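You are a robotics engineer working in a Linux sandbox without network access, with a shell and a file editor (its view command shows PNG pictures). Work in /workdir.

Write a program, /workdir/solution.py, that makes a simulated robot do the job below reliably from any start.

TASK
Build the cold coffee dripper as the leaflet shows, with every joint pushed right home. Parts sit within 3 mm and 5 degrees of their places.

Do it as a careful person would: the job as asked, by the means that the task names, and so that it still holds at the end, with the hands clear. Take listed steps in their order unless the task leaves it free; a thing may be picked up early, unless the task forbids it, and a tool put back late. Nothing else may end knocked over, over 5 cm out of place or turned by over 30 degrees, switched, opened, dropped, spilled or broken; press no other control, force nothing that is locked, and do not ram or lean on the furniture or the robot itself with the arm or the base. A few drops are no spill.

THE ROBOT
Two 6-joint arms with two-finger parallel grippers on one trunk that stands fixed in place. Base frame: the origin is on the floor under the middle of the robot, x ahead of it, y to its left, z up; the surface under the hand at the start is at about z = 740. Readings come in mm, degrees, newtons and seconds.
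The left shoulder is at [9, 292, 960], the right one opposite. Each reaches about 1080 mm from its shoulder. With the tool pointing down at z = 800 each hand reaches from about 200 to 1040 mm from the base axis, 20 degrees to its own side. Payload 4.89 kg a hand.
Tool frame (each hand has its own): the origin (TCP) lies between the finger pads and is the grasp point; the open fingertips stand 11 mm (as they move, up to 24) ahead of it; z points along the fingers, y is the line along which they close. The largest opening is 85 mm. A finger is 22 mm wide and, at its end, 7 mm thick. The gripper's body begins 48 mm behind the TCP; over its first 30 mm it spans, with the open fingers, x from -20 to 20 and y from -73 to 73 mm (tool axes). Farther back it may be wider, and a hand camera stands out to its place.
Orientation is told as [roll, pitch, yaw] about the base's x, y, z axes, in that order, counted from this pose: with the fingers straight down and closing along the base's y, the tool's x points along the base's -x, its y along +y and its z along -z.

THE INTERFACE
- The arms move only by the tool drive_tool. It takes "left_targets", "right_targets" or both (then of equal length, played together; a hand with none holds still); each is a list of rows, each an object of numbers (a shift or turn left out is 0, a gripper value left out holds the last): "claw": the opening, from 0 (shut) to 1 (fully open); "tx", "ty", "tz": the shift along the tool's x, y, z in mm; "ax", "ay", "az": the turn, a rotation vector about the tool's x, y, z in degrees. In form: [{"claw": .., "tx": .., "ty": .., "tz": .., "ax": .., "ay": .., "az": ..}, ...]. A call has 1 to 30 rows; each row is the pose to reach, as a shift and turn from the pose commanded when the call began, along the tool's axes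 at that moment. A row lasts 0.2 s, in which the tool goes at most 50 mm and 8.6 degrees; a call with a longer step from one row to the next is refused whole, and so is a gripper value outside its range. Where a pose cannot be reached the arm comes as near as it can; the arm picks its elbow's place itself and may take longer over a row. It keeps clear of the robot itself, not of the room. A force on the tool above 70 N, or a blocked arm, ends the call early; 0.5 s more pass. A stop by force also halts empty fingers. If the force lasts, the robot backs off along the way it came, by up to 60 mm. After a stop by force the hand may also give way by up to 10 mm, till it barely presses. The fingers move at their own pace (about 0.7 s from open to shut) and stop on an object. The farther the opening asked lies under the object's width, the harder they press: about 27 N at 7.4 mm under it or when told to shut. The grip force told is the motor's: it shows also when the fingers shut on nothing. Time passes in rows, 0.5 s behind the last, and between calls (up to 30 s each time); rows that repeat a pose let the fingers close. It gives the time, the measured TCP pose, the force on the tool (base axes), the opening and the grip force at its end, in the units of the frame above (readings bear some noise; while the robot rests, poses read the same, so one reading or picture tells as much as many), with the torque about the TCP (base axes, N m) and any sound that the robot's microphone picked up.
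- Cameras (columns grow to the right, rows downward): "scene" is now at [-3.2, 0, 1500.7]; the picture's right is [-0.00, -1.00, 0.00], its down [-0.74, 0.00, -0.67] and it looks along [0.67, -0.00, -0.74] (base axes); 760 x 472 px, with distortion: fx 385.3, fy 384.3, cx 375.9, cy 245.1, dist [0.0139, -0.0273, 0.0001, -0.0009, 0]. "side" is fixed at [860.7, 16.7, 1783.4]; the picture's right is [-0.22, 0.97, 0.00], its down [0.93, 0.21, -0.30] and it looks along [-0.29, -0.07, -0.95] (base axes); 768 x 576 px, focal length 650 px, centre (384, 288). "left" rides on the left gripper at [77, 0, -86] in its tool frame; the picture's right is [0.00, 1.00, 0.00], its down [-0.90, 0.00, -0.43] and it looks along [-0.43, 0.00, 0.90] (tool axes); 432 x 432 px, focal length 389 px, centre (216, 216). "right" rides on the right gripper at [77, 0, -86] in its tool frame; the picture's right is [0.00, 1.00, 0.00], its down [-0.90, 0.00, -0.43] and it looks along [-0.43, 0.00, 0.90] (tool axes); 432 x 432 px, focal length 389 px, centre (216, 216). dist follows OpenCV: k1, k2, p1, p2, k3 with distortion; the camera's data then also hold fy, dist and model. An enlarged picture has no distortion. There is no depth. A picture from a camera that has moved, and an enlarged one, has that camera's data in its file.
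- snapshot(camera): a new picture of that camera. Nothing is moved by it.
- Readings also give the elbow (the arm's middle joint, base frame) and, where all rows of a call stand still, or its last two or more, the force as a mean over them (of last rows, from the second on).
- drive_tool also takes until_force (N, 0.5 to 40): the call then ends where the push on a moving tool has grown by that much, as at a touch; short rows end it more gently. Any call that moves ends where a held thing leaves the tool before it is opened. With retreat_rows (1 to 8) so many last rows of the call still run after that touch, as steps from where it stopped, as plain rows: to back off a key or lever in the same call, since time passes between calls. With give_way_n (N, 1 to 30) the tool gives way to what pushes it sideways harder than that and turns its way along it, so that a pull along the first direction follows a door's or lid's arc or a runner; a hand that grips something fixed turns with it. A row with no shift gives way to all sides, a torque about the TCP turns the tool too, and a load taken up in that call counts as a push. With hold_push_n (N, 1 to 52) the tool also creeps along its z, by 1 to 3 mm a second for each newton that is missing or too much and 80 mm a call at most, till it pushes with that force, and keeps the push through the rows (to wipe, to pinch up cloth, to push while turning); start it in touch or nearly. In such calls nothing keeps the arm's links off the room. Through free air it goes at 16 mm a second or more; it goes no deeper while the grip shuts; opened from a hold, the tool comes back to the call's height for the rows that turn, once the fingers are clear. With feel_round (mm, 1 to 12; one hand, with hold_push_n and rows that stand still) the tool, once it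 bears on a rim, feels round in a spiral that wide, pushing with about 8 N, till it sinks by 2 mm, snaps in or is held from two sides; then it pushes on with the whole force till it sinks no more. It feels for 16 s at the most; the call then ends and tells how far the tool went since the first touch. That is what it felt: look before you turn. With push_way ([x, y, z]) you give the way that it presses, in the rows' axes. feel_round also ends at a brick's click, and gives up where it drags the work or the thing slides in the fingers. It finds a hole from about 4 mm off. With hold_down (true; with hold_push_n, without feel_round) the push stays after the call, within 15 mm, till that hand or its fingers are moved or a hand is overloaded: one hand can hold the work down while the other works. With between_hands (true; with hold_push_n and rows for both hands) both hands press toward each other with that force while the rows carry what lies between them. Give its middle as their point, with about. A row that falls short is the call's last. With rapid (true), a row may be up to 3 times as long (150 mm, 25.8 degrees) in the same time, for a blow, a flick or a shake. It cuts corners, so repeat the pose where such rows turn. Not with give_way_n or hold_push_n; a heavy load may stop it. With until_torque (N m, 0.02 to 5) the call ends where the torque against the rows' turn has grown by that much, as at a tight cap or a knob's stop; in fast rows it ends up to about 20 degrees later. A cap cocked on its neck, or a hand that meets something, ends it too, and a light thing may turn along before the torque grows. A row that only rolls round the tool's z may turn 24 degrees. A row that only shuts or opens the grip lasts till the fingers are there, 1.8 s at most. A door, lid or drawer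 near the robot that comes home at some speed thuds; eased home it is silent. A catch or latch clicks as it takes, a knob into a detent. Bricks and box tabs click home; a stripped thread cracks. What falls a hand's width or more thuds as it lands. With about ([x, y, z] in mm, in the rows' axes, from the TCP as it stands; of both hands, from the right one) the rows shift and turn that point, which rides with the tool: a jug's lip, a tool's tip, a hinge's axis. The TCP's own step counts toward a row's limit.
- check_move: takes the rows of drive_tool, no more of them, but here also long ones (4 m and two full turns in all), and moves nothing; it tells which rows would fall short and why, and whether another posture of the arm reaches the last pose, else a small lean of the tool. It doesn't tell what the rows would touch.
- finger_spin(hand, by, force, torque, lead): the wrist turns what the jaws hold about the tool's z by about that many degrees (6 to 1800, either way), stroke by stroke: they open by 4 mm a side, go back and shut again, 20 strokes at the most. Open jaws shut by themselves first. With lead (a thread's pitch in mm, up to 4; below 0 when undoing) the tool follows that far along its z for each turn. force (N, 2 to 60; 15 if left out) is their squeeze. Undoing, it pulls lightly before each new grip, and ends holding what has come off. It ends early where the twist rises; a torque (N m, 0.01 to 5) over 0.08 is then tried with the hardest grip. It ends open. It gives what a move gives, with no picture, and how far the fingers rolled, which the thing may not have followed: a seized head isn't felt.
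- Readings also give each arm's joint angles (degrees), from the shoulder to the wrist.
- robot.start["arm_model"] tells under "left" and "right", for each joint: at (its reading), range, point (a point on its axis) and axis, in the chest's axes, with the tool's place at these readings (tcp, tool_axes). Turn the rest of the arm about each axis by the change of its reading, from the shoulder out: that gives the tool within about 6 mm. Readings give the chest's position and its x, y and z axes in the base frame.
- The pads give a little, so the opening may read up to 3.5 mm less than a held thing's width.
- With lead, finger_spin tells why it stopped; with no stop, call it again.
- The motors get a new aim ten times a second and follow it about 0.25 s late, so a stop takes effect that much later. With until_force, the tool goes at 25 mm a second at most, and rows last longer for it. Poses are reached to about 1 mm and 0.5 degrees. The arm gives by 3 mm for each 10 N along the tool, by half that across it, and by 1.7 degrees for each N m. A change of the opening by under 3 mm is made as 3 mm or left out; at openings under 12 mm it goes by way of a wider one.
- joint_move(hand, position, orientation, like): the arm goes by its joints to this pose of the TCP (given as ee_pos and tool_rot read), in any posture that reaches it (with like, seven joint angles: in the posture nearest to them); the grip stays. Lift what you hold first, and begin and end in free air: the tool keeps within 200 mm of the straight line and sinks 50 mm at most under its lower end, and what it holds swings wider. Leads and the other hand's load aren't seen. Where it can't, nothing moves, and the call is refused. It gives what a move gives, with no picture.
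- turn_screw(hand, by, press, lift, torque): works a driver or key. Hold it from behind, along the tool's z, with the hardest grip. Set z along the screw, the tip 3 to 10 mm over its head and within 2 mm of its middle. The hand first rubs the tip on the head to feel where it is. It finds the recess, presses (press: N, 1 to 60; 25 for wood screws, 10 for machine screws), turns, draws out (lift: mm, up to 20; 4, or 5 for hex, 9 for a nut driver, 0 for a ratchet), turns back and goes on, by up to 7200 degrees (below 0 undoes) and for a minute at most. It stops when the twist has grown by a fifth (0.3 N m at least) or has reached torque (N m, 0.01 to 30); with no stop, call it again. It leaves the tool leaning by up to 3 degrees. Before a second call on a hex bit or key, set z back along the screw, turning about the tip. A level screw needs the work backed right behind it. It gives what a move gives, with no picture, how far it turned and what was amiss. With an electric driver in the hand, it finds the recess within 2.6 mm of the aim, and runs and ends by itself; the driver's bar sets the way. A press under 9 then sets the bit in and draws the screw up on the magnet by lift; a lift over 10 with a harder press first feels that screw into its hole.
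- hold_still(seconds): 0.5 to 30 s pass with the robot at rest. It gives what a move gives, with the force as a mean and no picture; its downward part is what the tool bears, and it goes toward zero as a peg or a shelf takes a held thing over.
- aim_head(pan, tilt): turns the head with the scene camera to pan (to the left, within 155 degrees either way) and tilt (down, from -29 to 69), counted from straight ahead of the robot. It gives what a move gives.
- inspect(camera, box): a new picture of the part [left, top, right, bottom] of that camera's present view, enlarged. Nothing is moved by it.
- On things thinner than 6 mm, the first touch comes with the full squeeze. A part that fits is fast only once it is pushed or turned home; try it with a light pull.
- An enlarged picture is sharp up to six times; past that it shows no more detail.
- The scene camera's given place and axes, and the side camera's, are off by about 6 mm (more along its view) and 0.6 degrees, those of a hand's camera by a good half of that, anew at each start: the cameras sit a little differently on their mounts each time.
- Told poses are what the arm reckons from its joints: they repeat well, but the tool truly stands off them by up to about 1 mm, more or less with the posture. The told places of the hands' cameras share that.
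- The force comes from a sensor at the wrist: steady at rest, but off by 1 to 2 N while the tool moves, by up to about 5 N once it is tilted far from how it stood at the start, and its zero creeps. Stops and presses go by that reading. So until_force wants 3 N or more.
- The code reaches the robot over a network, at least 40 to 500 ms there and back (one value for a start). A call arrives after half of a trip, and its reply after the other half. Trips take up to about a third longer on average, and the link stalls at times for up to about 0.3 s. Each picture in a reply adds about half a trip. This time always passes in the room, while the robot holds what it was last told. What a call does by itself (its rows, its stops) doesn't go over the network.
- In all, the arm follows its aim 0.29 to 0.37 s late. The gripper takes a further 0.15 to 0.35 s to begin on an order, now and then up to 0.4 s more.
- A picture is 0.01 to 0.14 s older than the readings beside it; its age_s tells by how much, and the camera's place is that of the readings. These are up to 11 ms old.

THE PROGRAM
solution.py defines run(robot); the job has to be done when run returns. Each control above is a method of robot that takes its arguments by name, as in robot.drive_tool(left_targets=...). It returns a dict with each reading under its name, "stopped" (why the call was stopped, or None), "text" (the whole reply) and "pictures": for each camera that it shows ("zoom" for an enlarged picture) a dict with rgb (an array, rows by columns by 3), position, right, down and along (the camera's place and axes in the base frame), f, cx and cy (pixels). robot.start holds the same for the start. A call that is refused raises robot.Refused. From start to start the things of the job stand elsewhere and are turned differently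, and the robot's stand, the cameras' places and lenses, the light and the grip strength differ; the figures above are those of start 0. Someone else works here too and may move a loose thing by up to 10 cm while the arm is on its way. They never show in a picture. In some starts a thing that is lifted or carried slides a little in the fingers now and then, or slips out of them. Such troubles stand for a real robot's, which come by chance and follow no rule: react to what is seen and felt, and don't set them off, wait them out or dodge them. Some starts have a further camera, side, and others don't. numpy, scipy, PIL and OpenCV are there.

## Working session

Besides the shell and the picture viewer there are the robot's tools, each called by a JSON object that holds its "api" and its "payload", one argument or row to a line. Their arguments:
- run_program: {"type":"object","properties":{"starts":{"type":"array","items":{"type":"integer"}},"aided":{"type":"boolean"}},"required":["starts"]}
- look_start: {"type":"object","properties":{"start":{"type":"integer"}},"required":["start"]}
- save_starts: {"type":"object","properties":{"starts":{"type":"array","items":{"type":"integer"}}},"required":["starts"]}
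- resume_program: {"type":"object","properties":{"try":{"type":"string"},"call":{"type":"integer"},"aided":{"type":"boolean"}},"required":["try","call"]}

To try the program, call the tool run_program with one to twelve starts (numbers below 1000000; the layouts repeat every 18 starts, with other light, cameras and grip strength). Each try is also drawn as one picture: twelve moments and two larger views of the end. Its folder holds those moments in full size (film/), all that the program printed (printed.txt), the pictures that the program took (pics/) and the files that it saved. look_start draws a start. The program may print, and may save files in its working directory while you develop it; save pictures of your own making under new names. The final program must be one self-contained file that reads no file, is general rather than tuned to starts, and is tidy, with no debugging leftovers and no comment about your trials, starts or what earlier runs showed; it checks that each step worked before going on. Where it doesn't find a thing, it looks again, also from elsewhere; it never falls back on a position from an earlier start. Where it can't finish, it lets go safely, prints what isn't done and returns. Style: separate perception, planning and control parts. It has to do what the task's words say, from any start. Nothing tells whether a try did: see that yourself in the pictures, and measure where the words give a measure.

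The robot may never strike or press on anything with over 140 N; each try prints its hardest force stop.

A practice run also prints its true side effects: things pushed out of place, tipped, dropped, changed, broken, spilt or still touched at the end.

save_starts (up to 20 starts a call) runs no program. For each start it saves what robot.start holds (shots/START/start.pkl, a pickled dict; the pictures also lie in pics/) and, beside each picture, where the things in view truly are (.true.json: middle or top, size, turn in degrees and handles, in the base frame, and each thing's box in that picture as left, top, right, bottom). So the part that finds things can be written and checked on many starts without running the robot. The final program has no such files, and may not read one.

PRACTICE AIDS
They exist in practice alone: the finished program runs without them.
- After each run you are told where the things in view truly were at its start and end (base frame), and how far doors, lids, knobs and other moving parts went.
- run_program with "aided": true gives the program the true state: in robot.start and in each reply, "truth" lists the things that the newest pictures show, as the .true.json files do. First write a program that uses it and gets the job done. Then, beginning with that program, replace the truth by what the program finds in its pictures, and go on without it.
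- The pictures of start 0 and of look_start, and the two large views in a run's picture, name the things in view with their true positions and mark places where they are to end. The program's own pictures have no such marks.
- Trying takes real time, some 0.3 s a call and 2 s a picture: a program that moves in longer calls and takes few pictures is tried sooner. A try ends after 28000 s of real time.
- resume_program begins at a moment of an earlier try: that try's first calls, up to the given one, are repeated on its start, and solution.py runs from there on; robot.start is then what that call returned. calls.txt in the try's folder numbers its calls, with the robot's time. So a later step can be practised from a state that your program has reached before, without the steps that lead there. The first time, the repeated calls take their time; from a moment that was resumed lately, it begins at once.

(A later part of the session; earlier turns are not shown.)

```bash
cd /workdir && cat src/e_planning.py src/f_control.py
```

```text
# ======================================================================================
# Planning
# ======================================================================================

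STANDOFF = 75.0  # how far before a part the open fingers line up
RELEASE_PLAY = 14.0  # how much wider than a part they open to let it go
HEADROOM = 60.0  # hands and loads keep clear of anything this high, known or not
SLIDE_ROOM = 20.0


@dataclass
class Posture:
    """How an arm stands at a stack of tool poses. Strain is 0 at ease and 1 at a joint's limit."""
    strain: np.ndarray
    roll: np.ndarray
    links: np.ndarray


class Arm:
    """The kinematics of one arm, with the elbow up."""

    UPPER, FORE, OFFSET, WRIST, TOOL = 425.0, 392.0, 134.0, 100.0, 242.0
    LINK_RADII = np.array([58, 58, 58, 52, 50, 50, 55])

    def __init__(self, side, start):
        chest = pose(start["chest position"], np.array(start["chest axes"]).T)
        self.foot = apply(chest, start["arm_model"][side]["point"][0])
        self.sign = 1 if side == "left" else -1
        self.rest = shift(*self.foot + (360, self.sign * 180, 120)) @ turn(z=self.sign * 30) @ POINTING_DOWN

    def _frame(self, places, axes):
        """The wrist's centre, the way ahead of the arm, its left, and the wrist's middle axis."""
        centre = places - self.TOOL * axes
        x, y = (centre - self.foot)[:, :2].T
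        heading = np.arctan2(y, x) + self.sign * np.arcsin(np.minimum(self.OFFSET / np.hypot(x, y), 1))
        ahead = np.c_[np.cos(heading), np.sin(heading), np.zeros_like(heading)]
        left = np.cross(UP, ahead)
        return centre, ahead, left, unit(np.cross(axes, left))

    def posture(self, tools):
        tools = np.reshape(tools, (-1, 4, 4))
        axes = tools[:, :3, 2]
        centre, ahead, left, middle = self._frame(tools[:, :3, 3], axes)
        knee = centre - self.WRIST * middle
        wrist = knee + self.sign * self.OFFSET * left
        out, up = np.sum((wrist - self.foot) * ahead, axis=1), wrist[:, 2] - self.foot[2]
        span = np.hypot(out, up)
        bend = np.arccos(np.clip((span ** 2 - self.UPPER ** 2 - self.FORE ** 2) / (2 * self.UPPER * self.FORE), -1, 1))
        lift = np.arctan2(up, out) + np.arctan2(self.FORE * np.sin(bend), self.UPPER + self.FORE * np.cos(bend))
        elbow = self.foot + self.UPPER * (np.cos(lift)[:, None] * ahead + np.sin(lift)[:, None] * UP)
        roll = np.degrees(np.arctan2(-np.sum(middle * tools[:, :3, 1], axis=1),
                                     -np.sum(middle * tools[:, :3, 0], axis=1)))
        strain = np.max([np.zeros_like(span), (span - 730) / 80, (330 - span) / 120, (np.abs(roll) - 130) / 40,
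                         (np.abs(angle_between(axes, left) - 90) - 35) / 30], axis=0)
        forearm = [wrist + share * (elbow - wrist) for share in (0, 0.2, 0.4, 0.6, 0.8)]
        return Posture(strain, roll, np.stack([centre, knee, *forearm], axis=1))

    def line(self, start, goal, step, step_angle):
        """Poses on the straight way to the goal; the wrist rolls the way round that it can."""
        rolls = self.posture([start, goal]).roll
        tilt = angle_between(start[:3, 2], goal[:3, 2])
        count = max(1, int(np.ceil(np.linalg.norm(goal[:3, 3] - start[:3, 3]) / step)))
        count = max(count, int(np.ceil(np.hypot(tilt, rolls[1] - rolls[0]) / step_angle)))
        while True:
            share = np.linspace(0, 1, count + 1)[:, None]
            places = start[:3, 3] + share * (goal[:3, 3] - start[:3, 3])
            axes = unit(start[:3, 2] + share * (goal[:3, 2] - start[:3, 2]))
            middle, roll = self._frame(places, axes)[3], np.radians(rolls[0] + share * (rolls[1] - rolls[0]))
            x = -np.cos(roll) * middle - np.sin(roll) * np.cross(middle, axes)
            poses = np.tile(np.eye(4), (count + 1, 1, 1))
            poses[:, :3] = np.stack([x, np.cross(axes, x), axes, places], axis=2)
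            turns = Rotation.from_matrix(poses[:, :3, :3])
            if np.degrees((turns[:-1].inv() * turns[1:]).magnitude().max()) <= step_angle or count > 400:
                return poses[1:]
            count += 1 + count // 5


def gripper_spheres(opening):
    """Rows of (x, y, z, radius) in the tool's frame that enclose the gripper and its camera."""
    inner, tip = opening / 2, fingertip(opening)
    finger = np.vstack([grid((-10, 0, 10), (inner + 1, inner + 6), (tip - 1,), (1,)),
                        grid((-7.5, 0, 7.5), (inner + 3.5,), tip - np.array([6, 14, 22, 30]), (3.5,)),
                        grid((0,), (inner + 9,), tip - np.array([14, 24, 34]), (9,)),
                        grid((-8, 8), (inner + 17,), (tip - 48,), (13,)),
                        grid((0,), (15, 35, 54), (-68,), (20,))])
    body = [(0, 0, -95, 48), (0, 0, -135, 50), (0, 0, -185, 50), (82, 0, -97, 34), (50, 0, -105, 30)]
    return np.vstack([finger, finger * (1, -1, 1, 1), body])


def load_spheres(load):
    """The same for a held Body, whose pose is given in the tool's frame, with room for it to slide."""
    points = np.vstack([apply(shift(z=slide) @ load.pose, load.shape.hull) for slide in (0, SLIDE_ROOM)])
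    return np.c_[points, np.zeros(len(points))]


def clearance(arm, tools, spheres, bodies):
    """For each tool pose, how far the hand's spheres and the arm's links stay from the bodies."""
    tools = np.reshape(tools, (-1, 4, 4))
    centres = np.einsum("nij,kj->nki", tools[:, :3, :3], spheres[:, :3]) + tools[:, None, :3, 3]
    centres = np.concatenate([centres, arm.posture(tools).links], axis=1)
    radii = np.broadcast_to(np.r_[spheres[:, 3], arm.LINK_RADII], centres.shape[:2])
    gaps = np.full(radii.shape, 50.0)
    for body in bodies:
        near = np.linalg.norm(centres - body.middle, axis=-1) - radii - body.shape.radius < 50
        gaps[near] = np.minimum(gaps[near], body.distance(centres[near]) - radii[near])
    return gaps.min(axis=1)


def plan_route(arm, start, goal, spheres, bodies):
    """Poses that lead to the goal: up, across at the lowest height that is clear, and down."""
    at_start, at_goal = clearance(arm, [start, goal], spheres, bodies)
    limit = max(1.0, arm.posture([start, goal]).strain.max() + 0.02)
    clutter = Body(TABLE, shift(600, 0, TABLE_Z + BOARD.height + HEADROOM - TABLE.height))

    def lifted(tool, height, draw_in):
        inward = draw_in * unit((arm.foot - tool[:3, 3]) * (1, 1, 0))
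        return shift(*inward[:2], max(height - tool[2, 3], 0)) @ tool

    def is_clear(a, b, margin, more=()):
        poses = np.vstack([[a], arm.line(a, b, 12, 6)])
        return (arm.posture(poses).strain.max() < limit
                and clearance(arm, poses, spheres, [*bodies, *more]).min() >= margin)

    for margin, slack in ((22, 2), (10, 7)):
        for draw_in in (0, 60, 150):
            for height in np.arange(min(start[2, 3], goal[2, 3]), 1300, 25):
                up, over = lifted(start, height, draw_in), lifted(goal, height, draw_in)
                if (is_clear(up, over, margin, [clutter]) and is_clear(start, up, min(margin, at_start) - slack)
                        and is_clear(over, goal, min(margin, at_goal) - slack)):
                    return [up, over, goal]
    raise Trouble("there is no clear way for the hand")


def aiming(target, distance, yaw, lean):
    """The tool's pose that has the target in the middle of its camera's picture, at that distance."""
    attitude = turn(z=yaw) @ POINTING_DOWN @ turn(y=lean)
    return shift(*target - apply(attitude @ HAND_CAMERA, (0, 0, distance))) @ attitude


def plan_viewpoints(arm, start, points, distance, bodies, blockers, count=2, slant=28):
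    """Tool poses from which the camera sees the points out of differing ways, at about that slant."""
    target = (points.min(axis=0) + points.max(axis=0)) / 2
    options = grid(distance * np.array([1, 1.2, 1.5]), np.arange(-180, 180, 20), (-25, -10, 5, 22))
    tools = np.array([aiming(target, *option) for option in options])
    posture = arm.posture(tools)
    gaps = clearance(arm, tools, gripper_spheres(FULL_OPENING), bodies)
    usable = (posture.strain < 0.9) & (gaps > 25)
    if not usable.any():
        raise Trouble("the camera cannot be brought there")
    tools, roll = tools[usable], posture.roll[usable]
    eyes = (tools @ HAND_CAMERA)[:, :3, 3]
    sample = points[::max(1, len(points) // 30)]
    hidden = np.array([1 - unhidden(sample, eye, blockers).mean() for eye in eyes])
    cost = (8 * hidden + posture.strain[usable] + 3 * options[usable, 0] / distance
            + np.abs(angle_between(eyes - target, UP) - slant) / 25)
    chosen, last = [], arm.posture(start).roll[0]
    for _ in range(count):
        best = np.argmin(cost + np.abs(roll - last) / 150)
        cost += np.maximum(40 - angle_between(eyes - target, eyes[best] - target), 0) / 8
        last = roll[best]
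        chosen.append(tools[best])
    return chosen


def grip_pose(hold, yaw):
    """The tool's pose in the frame of the shape that it grips."""
    return (shift(z=hold.height) @ turn(z=yaw) @ POINTING_DOWN @ turn(y=hold.lean)
            @ shift(z=hold.depth - fingertip(hold.width)))


def grip_yaws(shape):
    return np.arange(0, 360, 15) if shape.is_round else np.array([90, 270])


def equal_poses(part):
    """Poses that look the same as the part's own, to be gripped from their upper end."""
    shape, axis = part.shape, part.pose[:3, 2]
    if shape.is_round:
        level = unit(np.cross(UP, axis) + (0, 1e-6, 0))
        return [pose(part.pose[:3, 3], np.c_[np.cross(level, axis), level, axis])]
    flipped = part.pose @ shift(z=shape.height) @ turn(x=180)
    return [each for each in (part.pose, flipped) if each[2, 2] > -0.5]


def awkwardness(arm, tools, spheres, things, grounds, rise=0.0):
    """A cost for each tool pose, infinite if it cannot be reached along the tool's z or from `rise` above."""
    poses = np.stack([tools @ shift(z=-back) for back in np.linspace(0, STANDOFF, 4)] + [shift(z=rise) @ tools], axis=1)
    strain = arm.posture(poses).strain.reshape(len(tools), -1).max(axis=1)
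    gap, above = (clearance(arm, poses, spheres, bodies).reshape(len(tools), -1).min(axis=1)
                  for bodies in (things, grounds))
    cost = (2 * strain ** 2 + (np.maximum(12 - gap, 0) / 5) ** 2 + np.maximum(1.5 - above, 0)
            + (angle_between(tools[:, :3, 2], -UP) / 40) ** 2)
    return np.where((strain < 1) & (gap > 1) & (above > -0.5), cost, np.inf)


@dataclass
class Transfer:
    """How a part is to be moved from `start`: the arm, the fingers' opening on the way in, the tool's
    pose on the part, and how far the part is turned about its axis at the goal."""
    cost: float
    arm: Arm
    hold: Hold
    opening: float
    start: np.ndarray
    grip: np.ndarray
    goal_turn: np.ndarray


def plan_transfer(arms, part, goal, things, grounds, options):
    """The easiest Transfer of a body to a goal pose with one of the holds in `options`, or None."""
    yaws, transfers = grip_yaws(part.shape), []
    for arm, hold in product(arms, options):
        grips = np.array([grip_pose(hold, yaw) for yaw in yaws])
        setting = awkwardness(arm, goal @ grips, gripper_spheres(hold.width + RELEASE_PLAY), things, grounds, rise=50)
        if np.isinf(setting).all():
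            continue
        for start, play in product(equal_poses(part), (27, 12, 6)):
            taking = awkwardness(arm, start @ grips, gripper_spheres(hold.width + play), things, grounds, rise=40)
            taking[clearance(arm, start @ grips, gripper_spheres(hold.width), grounds) < -0.3] = np.inf
            rolling = np.abs(arm.posture(start @ grips).roll[:, None] - arm.posture(goal @ grips).roll)
            reaching = np.linalg.norm(part.middle - arm.foot)
            costs = taking[:, None] + setting + rolling / 200 + abs(hold.lean) / 20 + 20 / play + reaching / 300
            take, put = np.unravel_index(np.argmin(costs), costs.shape)
            transfers.append(Transfer(costs[take, put], arm, hold, hold.width + play, start, grips[take],
                                      turn(z=yaws[put] - yaws[take])))
    return min((each for each in transfers if np.isfinite(each.cost)), key=lambda each: each.cost, default=None)


def plan_detour(arms, part, seat, scene):
    """A Transfer to a free place, and the pose there, from which the part can be taken to its seat."""
    shape, things, grounds = part.shape, scene.things(but=part), scene.grounds()
    best = (np.inf, None, None)
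    for place in scene.free_places(part):
        for release, rest in laying_attitudes(shape):
            goal, settled = (scene.resting(shape, attitude, place) for attitude in (release, rest))
            first = plan_transfer(arms, part, goal, things, grounds, HOLDS[shape] + TURNING_HOLDS[shape])
            if first and first.cost < best[0]:
                second = plan_transfer(arms, Body(shape, settled), seat, things, grounds, HOLDS[shape])
                if second and first.cost + second.cost < best[0]:
                    best = (first.cost + second.cost, first, goal)
    return best[1:]


def laying_attitudes(shape):
    """Pairs of the attitude in which a part may be let go on the ground, and that in which it comes to rest."""
    if shape in (SPREADER, LID):
        return [(np.eye(4), np.eye(4))] + [(turn(z=yaw) @ turn(y=tilt), np.eye(4))
                                           for yaw in range(0, 360, 90) for tilt in (35, 65)]
    lying = turn(y=90) if shape.is_round else usual_attitudes(shape)[0]
    attitudes = [turn(z=yaw) @ lying for yaw in range(0, 360 if shape.is_round else 180, 60)]
    return [(attitude, attitude) for attitude in attitudes + [np.eye(4)] * (shape is BEAKER)]


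def plan_press(arms, part, base, preferred):
    """The arm, and the poses in which its shut fingers bear on the part's places to be pressed."""
    top = pose(apply(part.pose, (0, 0, part.shape.height - part.mouth)), base.pose[:3, :3])
    tools = np.array([[top @ shift(y=y) @ turn(z=yaw) @ POINTING_DOWN @ shift(z=-fingertip(0)) for y in part.press_at]
                      for yaw in grip_yaws(part.shape)])
    costs = [[2 * posture.strain.max() + np.abs(posture.roll).max() / 300 + (arm is not preferred)
              for posture in map(arm.posture, tools)] for arm in arms]
    arm, yaw = np.unravel_index(np.argmin(costs), np.shape(costs))
    return arms[arm], tools[yaw]


# ======================================================================================
# Control
# ======================================================================================

class Link:
    """The robot with its latest readings."""

    def __init__(self, robot):
        self.robot, self.state = robot, dict(robot.start)

    def call(self, control, **arguments):
        try:
            reply = getattr(self.robot, control)(**arguments)
        except self.robot.Refused as refusal:
            raise Trouble(f"the robot refused {control}: {refusal}") from refusal
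        self.state.update(reply)
        return reply

    def enlargement(self, camera, pixels, size, smallest):
        """An enlarged picture that takes in the given pixels of a camera's whole view."""
        low, high = np.clip(pixels.min(axis=0), 0, size), np.clip(pixels.max(axis=0), 0, size)
        span = size * np.clip(((high - low) / size).max(), smallest, 1)
        corner = np.clip((low + high - span) / 2, 0, size - span)
        box = [round(edge) for edge in (*corner, *corner + span)]
        return self.call("inspect", camera=camera, box=box)["pictures"]["zoom"]


def camera_pose(picture):
    axes = np.array([picture["right"], picture["down"], picture["along"]]).T
    return pose(picture["position"], Rotation.from_matrix(axes).as_matrix())


class Head:
    """The scene camera, with a correction of its told pose."""

    def __init__(self, link):
        self.link, self.correction = link, np.eye(4)
        self.whole = None

    def face(self, pan, tilt):
        self.link.call("aim_head", pan=pan, tilt=tilt)
        picture = self.link.call("snapshot", camera="scene")["pictures"]["scene"]
        self.whole = View(picture, camera_pose(picture))

    def look(self, points):
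        picture = self.link.enlargement("scene", self.whole.project(points), self.whole.size, 1 / 6)
        return View(picture, self.correction @ camera_pose(picture))


@dataclass(eq=False)
class Load(Body):
    """What a hand holds: its pose in the tool's frame, its width, and the pose that it was taken from."""
    width: float = 0.0
    origin: np.ndarray = None


class Hand:
    """One arm with its gripper and camera."""

    ROW_KEYS = ("tx", "ty", "tz", "ax", "ay", "az")
    ROWS_IN_A_CALL = 22

    def __init__(self, link, side):
        self.link, self.side = link, side
        self.arm = Arm(side, link.state)
        self.mount = HAND_CAMERA
        self.aim = self.pose
        self.lens = link.state["pictures"][side]
        self.load = None

    def reading(self, name):
        return self.link.state[f"{self.side}_{name}"]

    @property
    def pose(self):
        turned = Rotation.from_euler("xyz", self.reading("tool_rot"), degrees=True)
        return pose(self.reading("ee_pos"), turned.as_matrix()) @ POINTING_DOWN

    @property
    def opening(self):
        return float(np.clip(self.reading("width"), 0, FULL_OPENING))

    @property
    def spheres(self):
        own = gripper_spheres(self.opening)
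        return own if self.load is None else np.vstack([own, load_spheres(self.load)])

    def look(self, points=None):
        """A picture, enlarged round the points if any are given."""
        tool = self.pose
        camera = tool @ self.mount
        if points is None:
            picture = self.link.call("snapshot", camera=self.side)["pictures"][self.side]
        else:
            whole = View(self.lens, camera)
            picture = self.link.enlargement(self.side, whole.project(points), whole.size, 1 / 3)
        return View(picture, camera, tool, self.opening)

    def drive(self, poses, **options):
        """Send the poses as rows; gives the reason if the call was stopped."""
        back = inverse(self.aim)
        rows = [dict(zip(self.ROW_KEYS, map(float, untwist(back @ target)))) for target in poses]
        stopped = self.link.call("drive_tool", **{f"{self.side}_targets": rows}, **options)["stopped"]
        lag = untwist(inverse(poses[-1]) @ self.pose)
        strayed = stopped or "hold_push_n" in options or np.abs(lag).max() > 4
        self.aim = self.pose if strayed else poses[-1] @ twist(0.25 * lag)
        if self.load is not None and ("left the tool" in str(stopped) or self.opening < self.load.width - 5):
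            self.link.call("hold_still", seconds=1.5)
            note("slip", self)  #DBG
            self.load.width = self.opening
            if self.opening < 5:
                self.load = None
                raise Trouble("it slipped out of the fingers")
        return stopped

    def move(self, *goals, step=40.0, **options):
        """Go through the goals in straight lines; gives the reason if the move was stopped."""
        poses = [p for a, b in zip([self.aim, *goals], goals) for p in self.arm.line(a, b, step, 7)]
        poses.append(goals[-1])
        for first in range(0, len(poses), self.ROWS_IN_A_CALL):
            stopped = self.drive(poses[first:first + self.ROWS_IN_A_CALL], **options)
            if stopped:
                return stopped
        return None

    def travel(self, goal, bodies, opening=None):
        """Go to the goal, clear of the bodies, with the fingers at that opening."""
        if opening is not None and abs(opening - self.opening) > 2:
            self.set_opening(opening)
        stopped = self.move(*plan_route(self.arm, self.aim, goal, self.spheres, bodies))
        if stopped or np.abs(untwist(inverse(goal) @ self.pose)).max() > 5:
            raise Trouble(f"the {self.side} hand did not arrive ({stopped})")

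    def push_down(self, force, **options):
        down = [float(share) for share in -self.aim[2, :3]]
        self.drive([self.aim] * 8, hold_push_n=float(force), push_way=down, **options)

    def lift(self, height, step=10.0):
        """Rise by that height; after a push the arm first has to unbend."""
        goal = shift(z=height) @ self.pose
        for _ in range(3):
            if self.pose[2, 3] < goal[2, 3] - 4:
                self.move(goal, step=step)

    def set_opening(self, opening):
        self.link.call("drive_tool", **{f"{self.side}_targets": [{"claw": min(opening / FULL_OPENING, 1.0)}]})

    def let_go(self):
        """Open the fingers a little and draw them back."""
        self.set_opening(self.opening + RELEASE_PLAY)
        self.load = None
        note("opened", self)  #DBG
        self.move(self.aim @ shift(z=-STANDOFF), step=15)
```

```bash
cd /workdir && cat src/g_job.py; cat dev/build.py; ls dev
```

```text
# ======================================================================================
# The job
# ======================================================================================

class Builder:
    PRESS_FORCE = 48.0

    def __init__(self, robot):
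        self.link = Link(robot)
        self.head = Head(self.link)
        self.hands = [Hand(self.link, side) for side in ("left", "right")]
        self.arms = [hand.arm for hand in self.hands]
        self.busy_hand = self.hands[0]
        self.scene = Scene()

    # ---- Getting about

    def park(self, hand):
        if np.abs(untwist(inverse(hand.arm.rest) @ hand.pose)).max() > 5:
            hand.travel(hand.arm.rest, self.scene.bodies())

    def take_turn(self, hand):
        """Only one hand at a time is over the work."""
        self.busy_hand = hand
        for other in self.hands:
            if other is not hand:
                self.park(other)

    def nearer_hand(self, point):
        return min(self.hands, key=lambda hand: np.linalg.norm(hand.arm.foot - point))

    def views_of(self, hand, points, distance, blockers, enlarge=True, **wishes):
        self.take_turn(hand)
        views = []
        for tool in plan_viewpoints(hand.arm, hand.aim, points, distance, self.scene.bodies(), blockers, **wishes):
            hand.travel(tool, self.scene.bodies(), FULL_OPENING)
            views.append(hand.look(points if enlarge else None))
        return views

    # ---- Getting to know the scene

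    def prepare(self):
        for hand in self.hands:
            self.park(hand)
        self.head.face(0, 50)
        self.locate_base()
        for hand in self.hands:
            self.calibrate(hand)
        self.park(self.hands[-1])
        self.calibrate_head()
        self.locate_board()
        self.locate_leaflet()
        self.survey()

    def locate_base(self):
        for half_x, half_y, half_yaw in ((170, 180, 12), (280, 400, 45)):
            places = grid(np.arange(600 - half_x, 600 + half_x, 4), np.arange(-half_y, half_y, 4))
            corners = grid(600 + (half_x + 60) * np.array([-1, 1]), (-half_y - 90, half_y + 90), (TABLE_Z,))
            found = self.scene.find_base([self.head.look(corners)], places, range(-half_yaw, half_yaw + 1, 3))
            if found.support > 0.55:
                return self.scene.put_base(found.pose)
        raise Trouble("the base is nowhere to be seen")

    def calibrate(self, hand):
        """Find where the camera sits on the hand, and where the base lies, from views all round it."""
        scene, views, sign = self.scene, [], hand.arm.sign
        self.take_turn(hand)
        for aim_y, distance, yaw, lean in ((80, 280, 0, -15), (0, 210, 30, 25), (-60, 250, 85, 0), (-80, 250, 0, 0),
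                                           (80, 250, -20, 0), (60, 250, -85, 0), (0, 230, -140, 0)):
            tool = aiming(apply(scene.base.pose, (0, sign * aim_y, BASE.height)), distance, sign * yaw, lean)
            if hand.arm.posture(tool).strain[0] < 0.9:
                hand.travel(tool, scene.bodies())
                views.append(hand.look())
        yaws = untwist(scene.base.pose)[5] + np.array([-2, 0, 2])
        found = scene.find_base(views, scene.places_round(scene.base.middle, 32, 32), yaws)
        for _ in range(3):
            hand.mount, found = calibrate_hand(views, found.pose, hand.mount)
        note("calibrate", hand, found, views)  #DBG
        if found.support < 0.6:
            raise Trouble(f"the {hand.side} camera does not show the base clearly")
        scene.put_base(found.pose)

    def calibrate_head(self):
        scene = self.scene
        bodies = [scene.base, scene.board, *scene.fixtures]
        views = [self.head.look(apply(body.pose, body.shape.hull * 1.2)) for body in (scene.base, scene.board)]
        yaws = untwist(scene.base.pose)[5] + np.array([-1.5, 0, 1.5])
        seen = scene.find_base(views, scene.places_round(scene.base.middle, 40, 40), yaws)
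        move = seen.pose @ inverse(scene.base.pose)
        found = fit([Body(body.shape, move @ body.pose) for body in bodies], views, (8, 8, 8, 1, 1, 1), reach=5)
        self.head.correction = inverse(found.move @ move) @ self.head.correction

    def locate_board(self):
        scene = self.scene
        found = scene.find_board([self.head.look(scene.board.surroundings(120))])
        note("board", found)  #DBG
        if BOARD.difference(found.pose, scene.board.pose) > 10:
            scene.lay_out(found.pose)

    def relocate_tower(self):
        """Look whether someone has moved the base, and follow it if so."""
        scene, base = self.scene, self.scene.base
        self.park(self.busy_hand)
        views = [self.head.look(base.surroundings(130))]
        yaws = untwist(base.pose)[5] + np.arange(-45, 46, 3)
        found = scene.find_base(views, scene.places_round(base.middle, 120, 120), yaws)
        here = fit([base], views, (2, 2, 1, FIXED, FIXED, 1), scene.things(but=base))
        note("relocate", found, here)  #DBG
        if found.support > max(here.support + 0.2, 0.5):
            scene.move_tower(found.pose @ inverse(base.pose))

    def locate_leaflet(self):
        scene = self.scene
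        view = self.head.look(apply(scene.board.pose, grid((150, 480), (-400, 400), (0, 260))))
        scene.leaflet.pose = scene.find_leaflet([view]).pose

    def survey(self, scale=1.0, count=1, slant=10):
        """Look for the loose parts all over the board, and beyond it as far as the scale says."""
        scene = self.scene
        for hand in self.hands:
            self.park(hand)
        zones = scene.zones(scale)
        views = [self.head.look(zone) for zone in zones]
        for zone in zones:
            views += self.views_of(self.nearer_hand(zone.mean(axis=0)), zone, 340, [scene.leaflet, *scene.tower],
                                   enlarge=False, count=count, slant=slant)
        note("survey", views)  #DBG
        scene.find(views, scene.places_round(scene.board.middle, 235 * scale, 510 * scale))

    def measure(self, part):
        """Fix a loose part's pose from close by; if it is not there, look for it ever more widely."""
        scene = self.scene
        for search in (None, {}, {"scale": 1.3, "count": 2, "slant": 25}):
            if search is not None:
                self.survey(**search)
            if part.pose is not None:
                views = self.views_of(self.nearer_hand(part.middle), part.surroundings(12), 200, scene.things(but=part))
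                found = scene.refine(part, views)
                note("measure", part, found, views)  #DBG
                if found.support > 0.55:
                    part.pose = scene.settled(part.shape, found.pose)
                    return
                part.pose = None
        raise Trouble("it is nowhere to be seen")

    def check_seat(self, part):
        """Look whether a part that has been let go stands in its seat; gives how far it is from home."""
        scene = self.scene
        points = np.vstack([body.surroundings(5) for body in (part, *scene.carriers(part))])
        for slant in (45, 25):
            views = self.views_of(self.busy_hand, points, 230, [], slant=slant)
            scene.align_tower(part, views)
            found = scene.refine(part, views)
            note("tower", part, found, views)  #DBG
            if found.support > 0.5:
                part.pose = found.pose
                beside, above, angle = scene.misfit(part)
                if beside < 3 and angle < 6:
                    return above
        part.pose, part.mounted = found.pose if found.support > 0.5 else None, False
        raise Trouble("it does not stand in its seat")

    # ---- Handling a part

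    def take(self, part, plan):
        """Grip a part as planned and lift it; gives the hand."""
        scene, hand = self.scene, self.hands[self.arms.index(plan.arm)]
        note("plan", part, plan)  #DBG
        part.pose = plan.start
        self.take_turn(hand)
        hand.travel(part.pose @ plan.grip @ shift(z=-STANDOFF), scene.bodies(), plan.opening)
        view = hand.look(part.surroundings(10))
        found = fit([part], [view], (1, 1, 0.2, 0.3, 0.3, 0.5), scene.things(but=part))
        note("recheck", part, found, [view])  #DBG
        if found.support < 0.4:
            raise Trouble("it has been moved")
        part.pose = scene.settled(part.shape, found.pose)
        tool = part.pose @ plan.grip
        if hand.move(tool @ shift(z=-50), step=10) or hand.move(tool, step=5, until_force=5):
            hand.move(tool @ shift(z=-STANDOFF), step=15)
            raise Trouble("the fingers met something on their way to it")
        hand.set_opening(0)
        note("gripped", part, hand)  #DBG
        if abs(hand.opening - plan.hold.width + 0.5) > 3.5:
            hand.set_opening(plan.opening)
            hand.move(tool @ shift(z=-STANDOFF), step=15)
            raise Trouble("the fingers missed it")
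        centred = inverse(hand.pose) @ part.pose
        centred = shift(y=-apply(centred, (0, 0, plan.hold.height))[1]) @ centred
        hand.load, part.pose = Load(part.shape, centred, hand.opening, part.pose), None
        hand.lift(35, step=8)
        return hand

    def measure_load(self, hand, part):
        """Look how the part lies in the fingers; gives the view and how far it has slid."""
        view = hand.look()
        held = Body(part.shape, view.tool @ hand.load.pose)
        found = self.scene.refine_held(held, view)
        note("held", part, hand, found, [view])  #DBG
        if found.support < 0.4:
            return view, np.inf
        hand.load.pose = inverse(view.tool) @ found.pose
        return view, part.shape.difference(found.pose, held.pose)

    def lay_down(self, hand, part, goal):
        """Put the held part down loose, in that pose."""
        hand.travel(shift(z=45) @ goal @ inverse(hand.load.pose), self.scene.bodies())
        self.measure_load(hand, part)
        tool = goal @ inverse(hand.load.pose)
        if not hand.move(shift(z=35) @ tool, step=4, until_force=4):
            hand.move(shift(z=-5) @ tool, step=4, until_force=4)
        part.pose = hand.pose @ hand.load.pose
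        hand.let_go()

    def line_up(self, hand, part, goal_turn):
        """Bring the held part over its seat and measure both; gives the tool's pose with the part home."""
        scene, seat_sought = self.scene, False

        def home():
            return scene.seat_of(part) @ goal_turn @ inverse(hand.load.pose)

        for _ in range(4):
            hand.travel(shift(z=part.entry + 38) @ home(), scene.bodies())
            view, slide = self.measure_load(hand, part)
            if slide < 3:
                held = Body(part.shape, view.tool @ hand.load.pose)
                if scene.align_tower(part, [view], [held]) > 0.4 or seat_sought:
                    return home()
                self.relocate_tower()
                seat_sought = True
        raise Trouble("it cannot be made out in the fingers")

    def set_in(self, hand, part, goal_turn):
        """Lead the held part into its seat, push as hard as the grip allows, and let go."""
        for _ in range(3):
            home = self.line_up(hand, part, goal_turn)
            hand.move(shift(z=part.entry + 14) @ home, step=8)
            note("hover", part, hand, home)  #DBG
            hand.move(shift(z=-3) @ home, step=2, until_force=6)
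            note("touch", part, hand, home)  #DBG
            force = 0.6 * hand.reading("finger_force")
            for feel in ({}, {"feel_round": 4}):
                hand.push_down(force, **feel)
                note("push", part, hand, home)  #DBG
                height = hand.pose[2, 3] - home[2, 3]
                if height < max(part.entry - 3, 6):
                    part.pose, part.mounted = shift(z=max(height, 0)) @ self.scene.seat_of(part), True
                    return hand.let_go()
            hand.lift(20)
        raise Trouble("it does not go into its seat")

    def mount(self, part):
        """Fetch a part and set it in; one that lies badly is first laid down elsewhere."""
        scene = self.scene
        for _ in range(3):
            self.measure(part)
            seat = scene.seat_of(part)
            plan = plan_transfer(self.arms, part, seat, scene.things(but=part), scene.grounds(), HOLDS[part.shape])
            if plan:
                return self.set_in(self.take(part, plan), part, plan.goal_turn)
            plan, goal = plan_detour(self.arms, part, seat, scene)
            if not plan:
                break
            self.lay_down(self.take(part, plan), part, goal @ plan.goal_turn)
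        raise Trouble("it cannot be gripped where it lies")

    def press(self, part):
        """Press a part down with the shut fingers."""
        arm, tools = plan_press(self.arms, part, self.scene.base, self.busy_hand.arm)
        hand = self.hands[self.arms.index(arm)]
        self.take_turn(hand)
        for tool in tools:
            hand.travel(shift(z=part.mouth + 25) @ tool, self.scene.bodies(), 0)
            early = hand.move(shift(z=10) @ tool, step=5, until_force=6)
            touched = not early and hand.move(shift(z=-12) @ tool, step=3, until_force=6)
            note("felt", part, hand, tool)  #DBG
            if touched:
                hand.push_down(self.PRESS_FORCE)
                note("pressed", part, hand, tool)  #DBG
            hand.lift(part.mouth + 30)
            if not touched:
                raise Trouble("the fingers did not find its top where it was seen")

    def press_home(self, part):
        self.check_seat(part)
        for tolerance in (1.2, 1.8, 2.6):
            self.press(part)
            if self.check_seat(part) < tolerance:
                return
        raise Trouble("it does not go right home")

    def put_back(self, part):
        """Return a part that is still in a hand to where it was taken from."""
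        for hand in self.hands:
            if hand.load is not None:
                self.lay_down(hand, part, hand.load.origin)

    def install(self, part):
        self.put_back(part)
        if not part.mounted:
            self.mount(part)
        self.press_home(part)

    # ---- The whole job

    def inspect_dripper(self):
        """The names of the parts that are seen out of their places in the finished dripper."""
        scene = self.scene
        points = np.vstack([part.surroundings(5) for part in scene.tower])
        views = self.views_of(self.busy_hand, points, 360, [], count=3, slant=52)
        scene.move_tower(fit([scene.base], views, (2, 2, 1, FIXED, FIXED, 0.5), scene.things(but=scene.base)).move)
        astray = []
        for part in scene.tower[1:]:
            found = fit([part], views, (2, 2, 1, 1, 1, 1), scene.things(but=part))
            off = np.linalg.norm(apply(found.pose - scene.base.pose @ part.seat, part.shape.middle))
            note("final", part, found, off, views if part.name == "lid" else None)  #DBG
            if found.support < 0.3 or off > 3 or angle_between(found.pose[:3, 2], UP) > 5:
                astray.append(part.name)
        return astray

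    def build(self):
        undone = self.scene.loose
        try:
            persist("the survey", self.prepare, attempts=3)
            while undone:
                persist(f"the {undone[0].name}", lambda: self.install(undone[0]), attempts=10)
                undone.pop(0)
            astray = self.inspect_dripper()
            print(f"Built, but seen out of place: {', '.join(astray)}." if astray else "The dripper is built.")
        except Trouble as trouble:
            print(f"Stopped: {trouble}. Not done: {', '.join(part.name for part in undone) or 'the last look'}.")
        for hand in self.hands:
            try:
                if hand.load is not None:
                    self.lay_down(hand, undone[0], hand.load.origin)
                self.park(hand)
            except Trouble as trouble:
                print(f"The {hand.side} hand could not be cleared: {trouble}.")


def persist(name, step, attempts):
    """Do a step, beginning it anew whenever it goes wrong."""
    for _ in range(attempts):
        try:
            return step()
        except Trouble as trouble:
            print(f"Trouble with {name}: {trouble}.")
    raise Trouble(f"gave up on {name}")


def run(robot):
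    Builder(robot).build()
"""python3 dev/build.py [hook]  -> solution.py ; without a hook, #DBG lines are stripped"""
import sys,glob
src=''.join(open(f).read() for f in sorted(glob.glob('/workdir/src/*.py')))
if len(sys.argv)==1: src=''.join(l for l in src.splitlines(True) if '#DBG' not in l)
for h in sys.argv[1:]:
    src+='\n\n'+open('/workdir/dev/hook_%s.py'%h).read()
compile(src,'solution.py','exec')
open('/workdir/solution.py','w').write(src)
build.py
cal.pkl
cal0.pkl
core0.py
ed.py
hook_drop.py
hook_exp.py
hook_log.py
hook_survey.py
lib.py
mont.py
probe_lib.py
show.py
sol.py
src_v1
sum.py
t1.py
t10.py
t11.py
t12.py
t13.py
t14.py
t15.py
t16.py
t17.py
t18.py
t2.py
t3.py
t4.py
t5.py
t6.py
t7.py
```

```bash
cd /workdir && cat dev/hook_log.py dev/hook_drop.py dev/lib.py dev/sum.py dev/show.py dev/hook_exp.py
```

```text
import pickle,time,traceback,re
np.set_printoptions(precision=1,suppress=True,linewidth=200)
LOG=[];B=None;TRUE={}
NAMES={'beaker':'coffee beaker','wide plank':'wide plank','narrow plank':'narrow plank','filter cup':'filter cup','spreader':'drip spreader','tank':'drip tank','lid':'drip tank lid','base':'dripper base'}
def dump(v): return dict(pic=dict(rgb=v.rgb,f=v.focal,cx=v.centre[0]+.5,cy=v.centre[1]+.5),camera=v.camera,tool=v.tool,opening=getattr(v,'opening',85))
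def say(*a):
    with open('log.txt','a') as f: print(f"{B.link.state['time_s']:6.1f} c{B.link.n}",*a,file=f)
def vs_truth(part,P):
    if P is None: return 'None'
    c=apply(P,part.shape.middle); n=NAMES.get(part.name,' '.join(part.name.split()[1:]))
    ts=[t for t in B.link.state.get('truth') or [] if t['name']==n]
    s=f'at {c} tilt {angle_between(P[:3,2],UP):.1f}'
    if not ts: return s
    t=min(ts,key=lambda t:np.linalg.norm(c-t['centre']))
    return s+f" err {c-t['centre']} true tilt {t['tilt']}"
def F(h): return np.array(h.reading('contact_force'))
def note(kind,*a):
    views=a[-1] if isinstance(a[-1],list) else None
    e=dict(kind=kind,t=B.link.state['time_s'],poses={n:p.pose for n,p in B.scene.parts.items()},mounted=[p.name for p in B.scene.tower],board=B.scene.board.pose,leaflet=B.scene.leaflet.pose,truth=B.link.state.get('truth'),
           part=next((x.name for x in a if isinstance(x,Part)),None),fits=[(x.pose,x.support) for x in a if isinstance(x,Fit)])
    if views: e['views']=[dump(v) for v in views]
    LOG.append(e)
    if kind=='find': say(kind,a[0],a[1].name,f'{a[2].support:.2f}',vs_truth(a[1],a[2].pose))
    elif kind=='calibrate': say(kind,a[0].side,untwist(inverse(HAND_CAMERA)@a[0].mount),np.round(untwist(a[1].pose),2).tolist(),f'{a[1].support:.2f}')
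    elif kind in('measure','recheck'): say(kind,a[0].name,f'{a[1].support:.2f}',vs_truth(a[0],a[1].pose),'moved',a[1].pose[:3,3]-a[0].pose[:3,3])
    elif kind=='plan': say(kind,a[0].name,'LR'[a[1].arm.sign<0],f'cost {a[1].cost:.1f} lean {a[1].hold.lean} tooltilt {angle_between((a[1].start@a[1].grip)[:3,2],-UP):.0f} open {a[1].opening:.0f}')
    elif kind=='gripped': say(kind,a[0].name,a[1].opening,a[1].reading('finger_force'),F(a[1]))
    elif kind=='slide': say(kind,f'slid {a[0].support:.2f} fast {a[1].support:.2f}',untwist(inverse(B.busy_hand.pose)@a[0].pose@inverse(B.busy_hand.load.pose)))
    elif kind=='align': say(kind,f'{a[1].support:.2f}',a[1].pose[:3,3]-B.scene.carriers(a[0])[0].pose[:3,3],f'yaw {untwist(a[1].move)[5]:.1f}')
    elif kind=='held':
        p,h,f=a[:3]; e['load']=h.load.pose; say(kind,p.name,f'w {h.opening} sup {f.support:.2f} slid',untwist(inverse(h.pose)@f.pose@inverse(h.load.pose)))
    elif kind=='tower': say(kind,a[0].name,f'{a[1].support:.2f} off',untwist(inverse(B.scene.seat_of(a[0]))@a[1].pose)[:5 if a[0].shape.is_round else 6],vs_truth(a[0],a[1].pose))
    elif kind in('hover','touch','push','felt','pressed'):
        p,h,home=a[:3]; say(kind,p.name,'off',h.pose[:3,3]-home[:3,3],untwist(inverse(home)@h.pose)[3:],'F',F(h),'w',h.opening,'|',B.link.last[:200] if kind=='push' else '')
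    elif kind in('slip','opened'): say(kind,'at',a[0].pose[:3,3],'w',a[0].opening,'F',F(a[0]),'from',a[0].load.origin[:3,3] if a[0].load else '')
    elif kind=='final': say(kind,a[0].name,f'{a[1].support:.2f} off {a[2]:.1f}',vs_truth(a[0],a[1].pose))
    elif kind=='board': say(kind,f'{a[0].support:.2f}',untwist(inverse(B.scene.board.pose)@a[0].pose))
    elif kind=='relocate': say(kind,f'{a[0].support:.2f} here {a[1].support:.2f}',untwist(inverse(B.scene.base.pose)@a[0].pose))
    elif kind=='say': say(*a)
    else: say(kind,e['part'] or '')
_call=Link.call
def call(self,control,**k):
    r=_call(self,control,**k); self.n=getattr(self,'n',0)+1
    t=r['text']; self.last=re.sub(r'\s*\(?(left|right|The)?:? ?(arm.s )?joints allow.*','',' '.join(l for l in t.splitlines() if not l.startswith(('left_','right_','time_s','chest','head pan')) and 'joints allow' not in l))
    if 'heard' in t or 'sound' in t or 'click' in t or 'thud' in t: say('SOUND',re.findall(r'heard[^\n]*',t))
    return r
Link.call=call;Link.n=0
_print=print
def print(*a,**k):
    if 'file' not in k: say('PRINT',*a)
    _print(*a,**k)
_run=run
_init=Builder.__init__
def init(self,robot):
    global B; B=self; _init(self,robot)
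Builder.__init__=init
_vinit=View.__init__
def vinit(self,picture,camera,tool=None,opening=None): _vinit(self,picture,camera,tool,opening); self.opening=opening
View.__init__=vinit
def run(robot):
    try: _run(robot)
    except Exception: print(traceback.format_exc()[-1500:])
    say('END cpu',time.process_time()); pickle.dump(LOG,open('log.pkl','wb'))
# stress test of the recovery: the test itself drops parts and falsifies beliefs
_take=Builder.take; DROPPED=set(); RNG=None
def take(self,part,plan):
    global RNG
    if RNG is None: RNG=np.random.default_rng(int(abs(self.scene.base.pose[0,3])*1000))
    h=_take(self,part,plan)
    if part.name not in DROPPED and RNG.random()<0.75:
        DROPPED.add(part.name)
        way=unit((self.scene.base.middle-h.pose[:3,3])*(1,1,0))*RNG.uniform(0,50); up=RNG.uniform(15,110)
        if isinstance(part.shape,Upright): way=way+RNG.normal(0,6,3)*(1,1,0)
        h.move(shift(z=up)@h.aim,shift(*way[:2],up)@h.aim@turn(*RNG.normal(0,5,2),0))
        say('DROP',part.name,f'up {up+35:.0f}',way)
        w=h.opening; h.set_opening(w+8); h.move(shift(z=80)@h.aim) if h.load is None else Hand.drive(h,[h.aim]) 
        L=h.load; h.load=None; h.move(shift(z=50)@h.aim); h.set_opening(0)
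        raise Trouble('test drop')
    DROPPED.add(part.name)
    return h
Builder.take=take
import glob,sys,pickle,time,json,os
sys.path.insert(0,'/workdir/dev')
exec(''.join(open(f).read() for f in sorted(glob.glob('/workdir/src/*.py'))))
from mont import mont
np.set_printoptions(precision=2,suppress=True,linewidth=180)
def draw(view,bodies,others=(),colour=(0,255,0),img=None):
    img=np.ascontiguousarray(view.rgb[...,::-1]).copy() if img is None else img
    for b in bodies:
        p,_=b.shape.edges(apply(inverse(b.pose),view.eye),2.5 if b.shape.radius<150 else 10)
        w=apply(b.pose,p); w=w[unhidden(w,view.eye,[o for o in others if o is not b])]
        w=w[apply(inverse(view.camera),w)[:,2]>10]
        for c,r in np.clip(view.project(w),-1e4,1e4): cv2.circle(img,(int(round(c*8)),int(round(r*8))),5,colour,-1,cv2.LINE_AA,3)
    return img
def undump(d): return View(d['pic'],d['camera'],d['tool'],d.get('opening',85.))
NAMES={'beaker':'coffee beaker','wide plank':'wide plank','narrow plank':'narrow plank','filter cup':'filter cup','spreader':'drip spreader','tank':'drip tank','lid':'drip tank lid'}
def truth(k):
    T={}
    for f in glob.glob(f'/workdir/shots/{k%18}/pics/*.true.json'):
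        for t in json.load(open(f))['things']: T[t['name']]=t
    return T
def load_scene(path):
    D=pickle.load(open(path,'rb')); s=Scene(); b=D['base']; b=shift(*b[:3,3])@turn(z=untwist(b)[5]); s.put_base(b); s.leaflet.pose=D['leaflet_pose']
    return s,[undump(d) for d in D['survey']]
def note(*a): pass
def scene_of(e):
    s=Scene(); s.lay_out(e['board']); s.leaflet.pose=e['leaflet']
    for n,p in s.parts.items(): p.pose=e['poses'][n]; p.mounted=n in e['mounted']
    return s
def overlay(e):
    s=scene_of(e); out=[]
    for d in e['views']:
        v=undump(d); bodies=[p for p in s.tower if p.name!=e['part']]; img=None
        own=[]
        if e['part']:
            f=e['fits'][0][0]
            if f is not None: own=[Body(s.parts[e['part']].shape,f)]
        if e['kind'] in('held','tower'): img=draw(v,bodies,bodies+own,(255,0,255))
        elif not own: img=draw(v,[p for p in s.parts.values() if p.pose is not None],[],(255,0,255))
        out.append(draw(v,own,bodies,img=img))
    return out
"""sum.py RUN : condensed log"""
import sys,glob,re
for d in sorted(glob.glob(f'/workdir/runs/{sys.argv[1]}_start*'),key=lambda d:int(d.split('start')[1])):
    try: L=open(d+'/log.txt').read().splitlines()
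    except FileNotFoundError: print(d,'no log'); continue
    print('==',d.split('/')[-1],L[-1][:30])
    first=True;npress={}
    for l in L:
        w=l.split(); k=w[2] if len(w)>2 else ''
        num=lambda pat,i=1: (lambda m: float(m.group(i)) if m else None)(re.search(pat,l))
        show=k in('PRINT','slip','SOUND') and 'is built' not in l or not re.match(r' *\d',l)
        if k=='survey': show=not first; first=False
        if k=='find': show=(num(r' (\d\.\d\d) ') or 0)<0.62
        if k in('measure','recheck','tower','align','calibrate'): show=(num(r' (\d\.\d\d)( |$)') or 0)<0.65
        if k=='held': v=[float(x) for x in re.findall(r'-?\d+\.\d*',l.split('slid')[1])]; show=max(map(abs,v))>1.5 or num(r'sup (\S+)')<0.65
        if k=='plan': show=num(r'cost (\S+)')>6 or abs(num(r'lean (\S+)'))>15
        if k=='push': z=float(re.findall(r'-?\d+\.\d*',l.split('off')[1])[2]); show=z>6.2 or z<-2
        if k=='pressed': 
            n=l.split('pressed ')[1].split(' off')[0]; npress[n]=npress.get(n,0)+1; show=npress[n]==(4 if 'plank' in n else 2)
        if k=='final': show=num(r' (\d\.\d\d) ')<0.5 or num(r'off (\S+)')>2
        if k in('relocate','DROP','FAKE'): show=True
        if k=='board': show=num(r' (\d\.\d\d) ')<0.5
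        if show: print(l[:int(sys.argv[2]) if len(sys.argv)>2 else 150])
"""show.py RUN kinds [part] [cols] [size] [from time]"""
exec(open('/workdir/dev/lib.py').read())
a=sys.argv[1:]+[None]*5
L=pickle.load(open(glob.glob(f'/workdir/runs/*{a[0]}')[-1]+'/log.pkl','rb'));ims=[];lab=[]
for e in L:
    if e['kind'] in a[1].split(',') and 'views' in e and (a[2] in(None,'-') or a[2] in (e['part'] or '')) and e['t']>=float(a[5] or 0):
        o=overlay(e) if not os.environ.get('RAW') else [d['pic']['rgb'][...,::-1] for d in e['views']]; ims+=o; lab+=[f"{e['t']:.0f} {e['kind']} {e['part']} {[round(f[1],2) for f in e['fits']]}"]*len(o)
c=int(a[3] or 4);n=c*int(os.environ.get('ROWS',3)); mont(ims[:n],c,int(a[4] or 432),labels=lab[:n])
np.set_printoptions(precision=1,suppress=True,linewidth=200)
def note(*a): pass
def run(robot):
    link=Link(robot); link.state['pictures']={'right':None}
    link.state.setdefault('arm_model',{'right':{'point':[[9,-292,0]]}})
    h=Hand(link,'right'); top=np.array([646.3,-46.0,1026.0])
    F=lambda: np.array(h.reading('contact_force'))
    h.move(shift(z=60)@h.aim); h.set_opening(0)
    for yaw,dx,dy in ((0,0,0),(0,0,1.5),(0,1.5,0),(90,0,0),(90,1.5,0),(90,0,1.5)):
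        tool=shift(*top)@shift(dx,dy)@turn(z=yaw)@POINTING_DOWN@shift(z=-fingertip(0))
        h.move(shift(z=40)@tool); h.move(shift(z=-10)@tool)
        h.move(shift(z=-60)@tool,step=3,until_force=6); o=[f'yaw {yaw} d {dx,dy} touch {h.pose[:3,3]-tool[:3,3]} w {h.opening}']
        for f in (25,48):
            h.push_down(f); o.append(f'| {h.pose[:3,3]-tool[:3,3]} w {h.opening} F {F()} T {np.array(h.reading("wrist_torque"))}')
        if (dx,dy)==(0,0):
            from PIL import Image
            Image.fromarray(robot.inspect(camera='scene',box=[360,90,487,169])['pictures']['zoom']['rgb']).save(f'k{yaw}.png')
        s=h.move(shift(z=10)@h.aim,step=2); o.append(f'| up F {F()} {s}')
        print(*o)
        h.move(shift(z=40)@tool,step=10)
```

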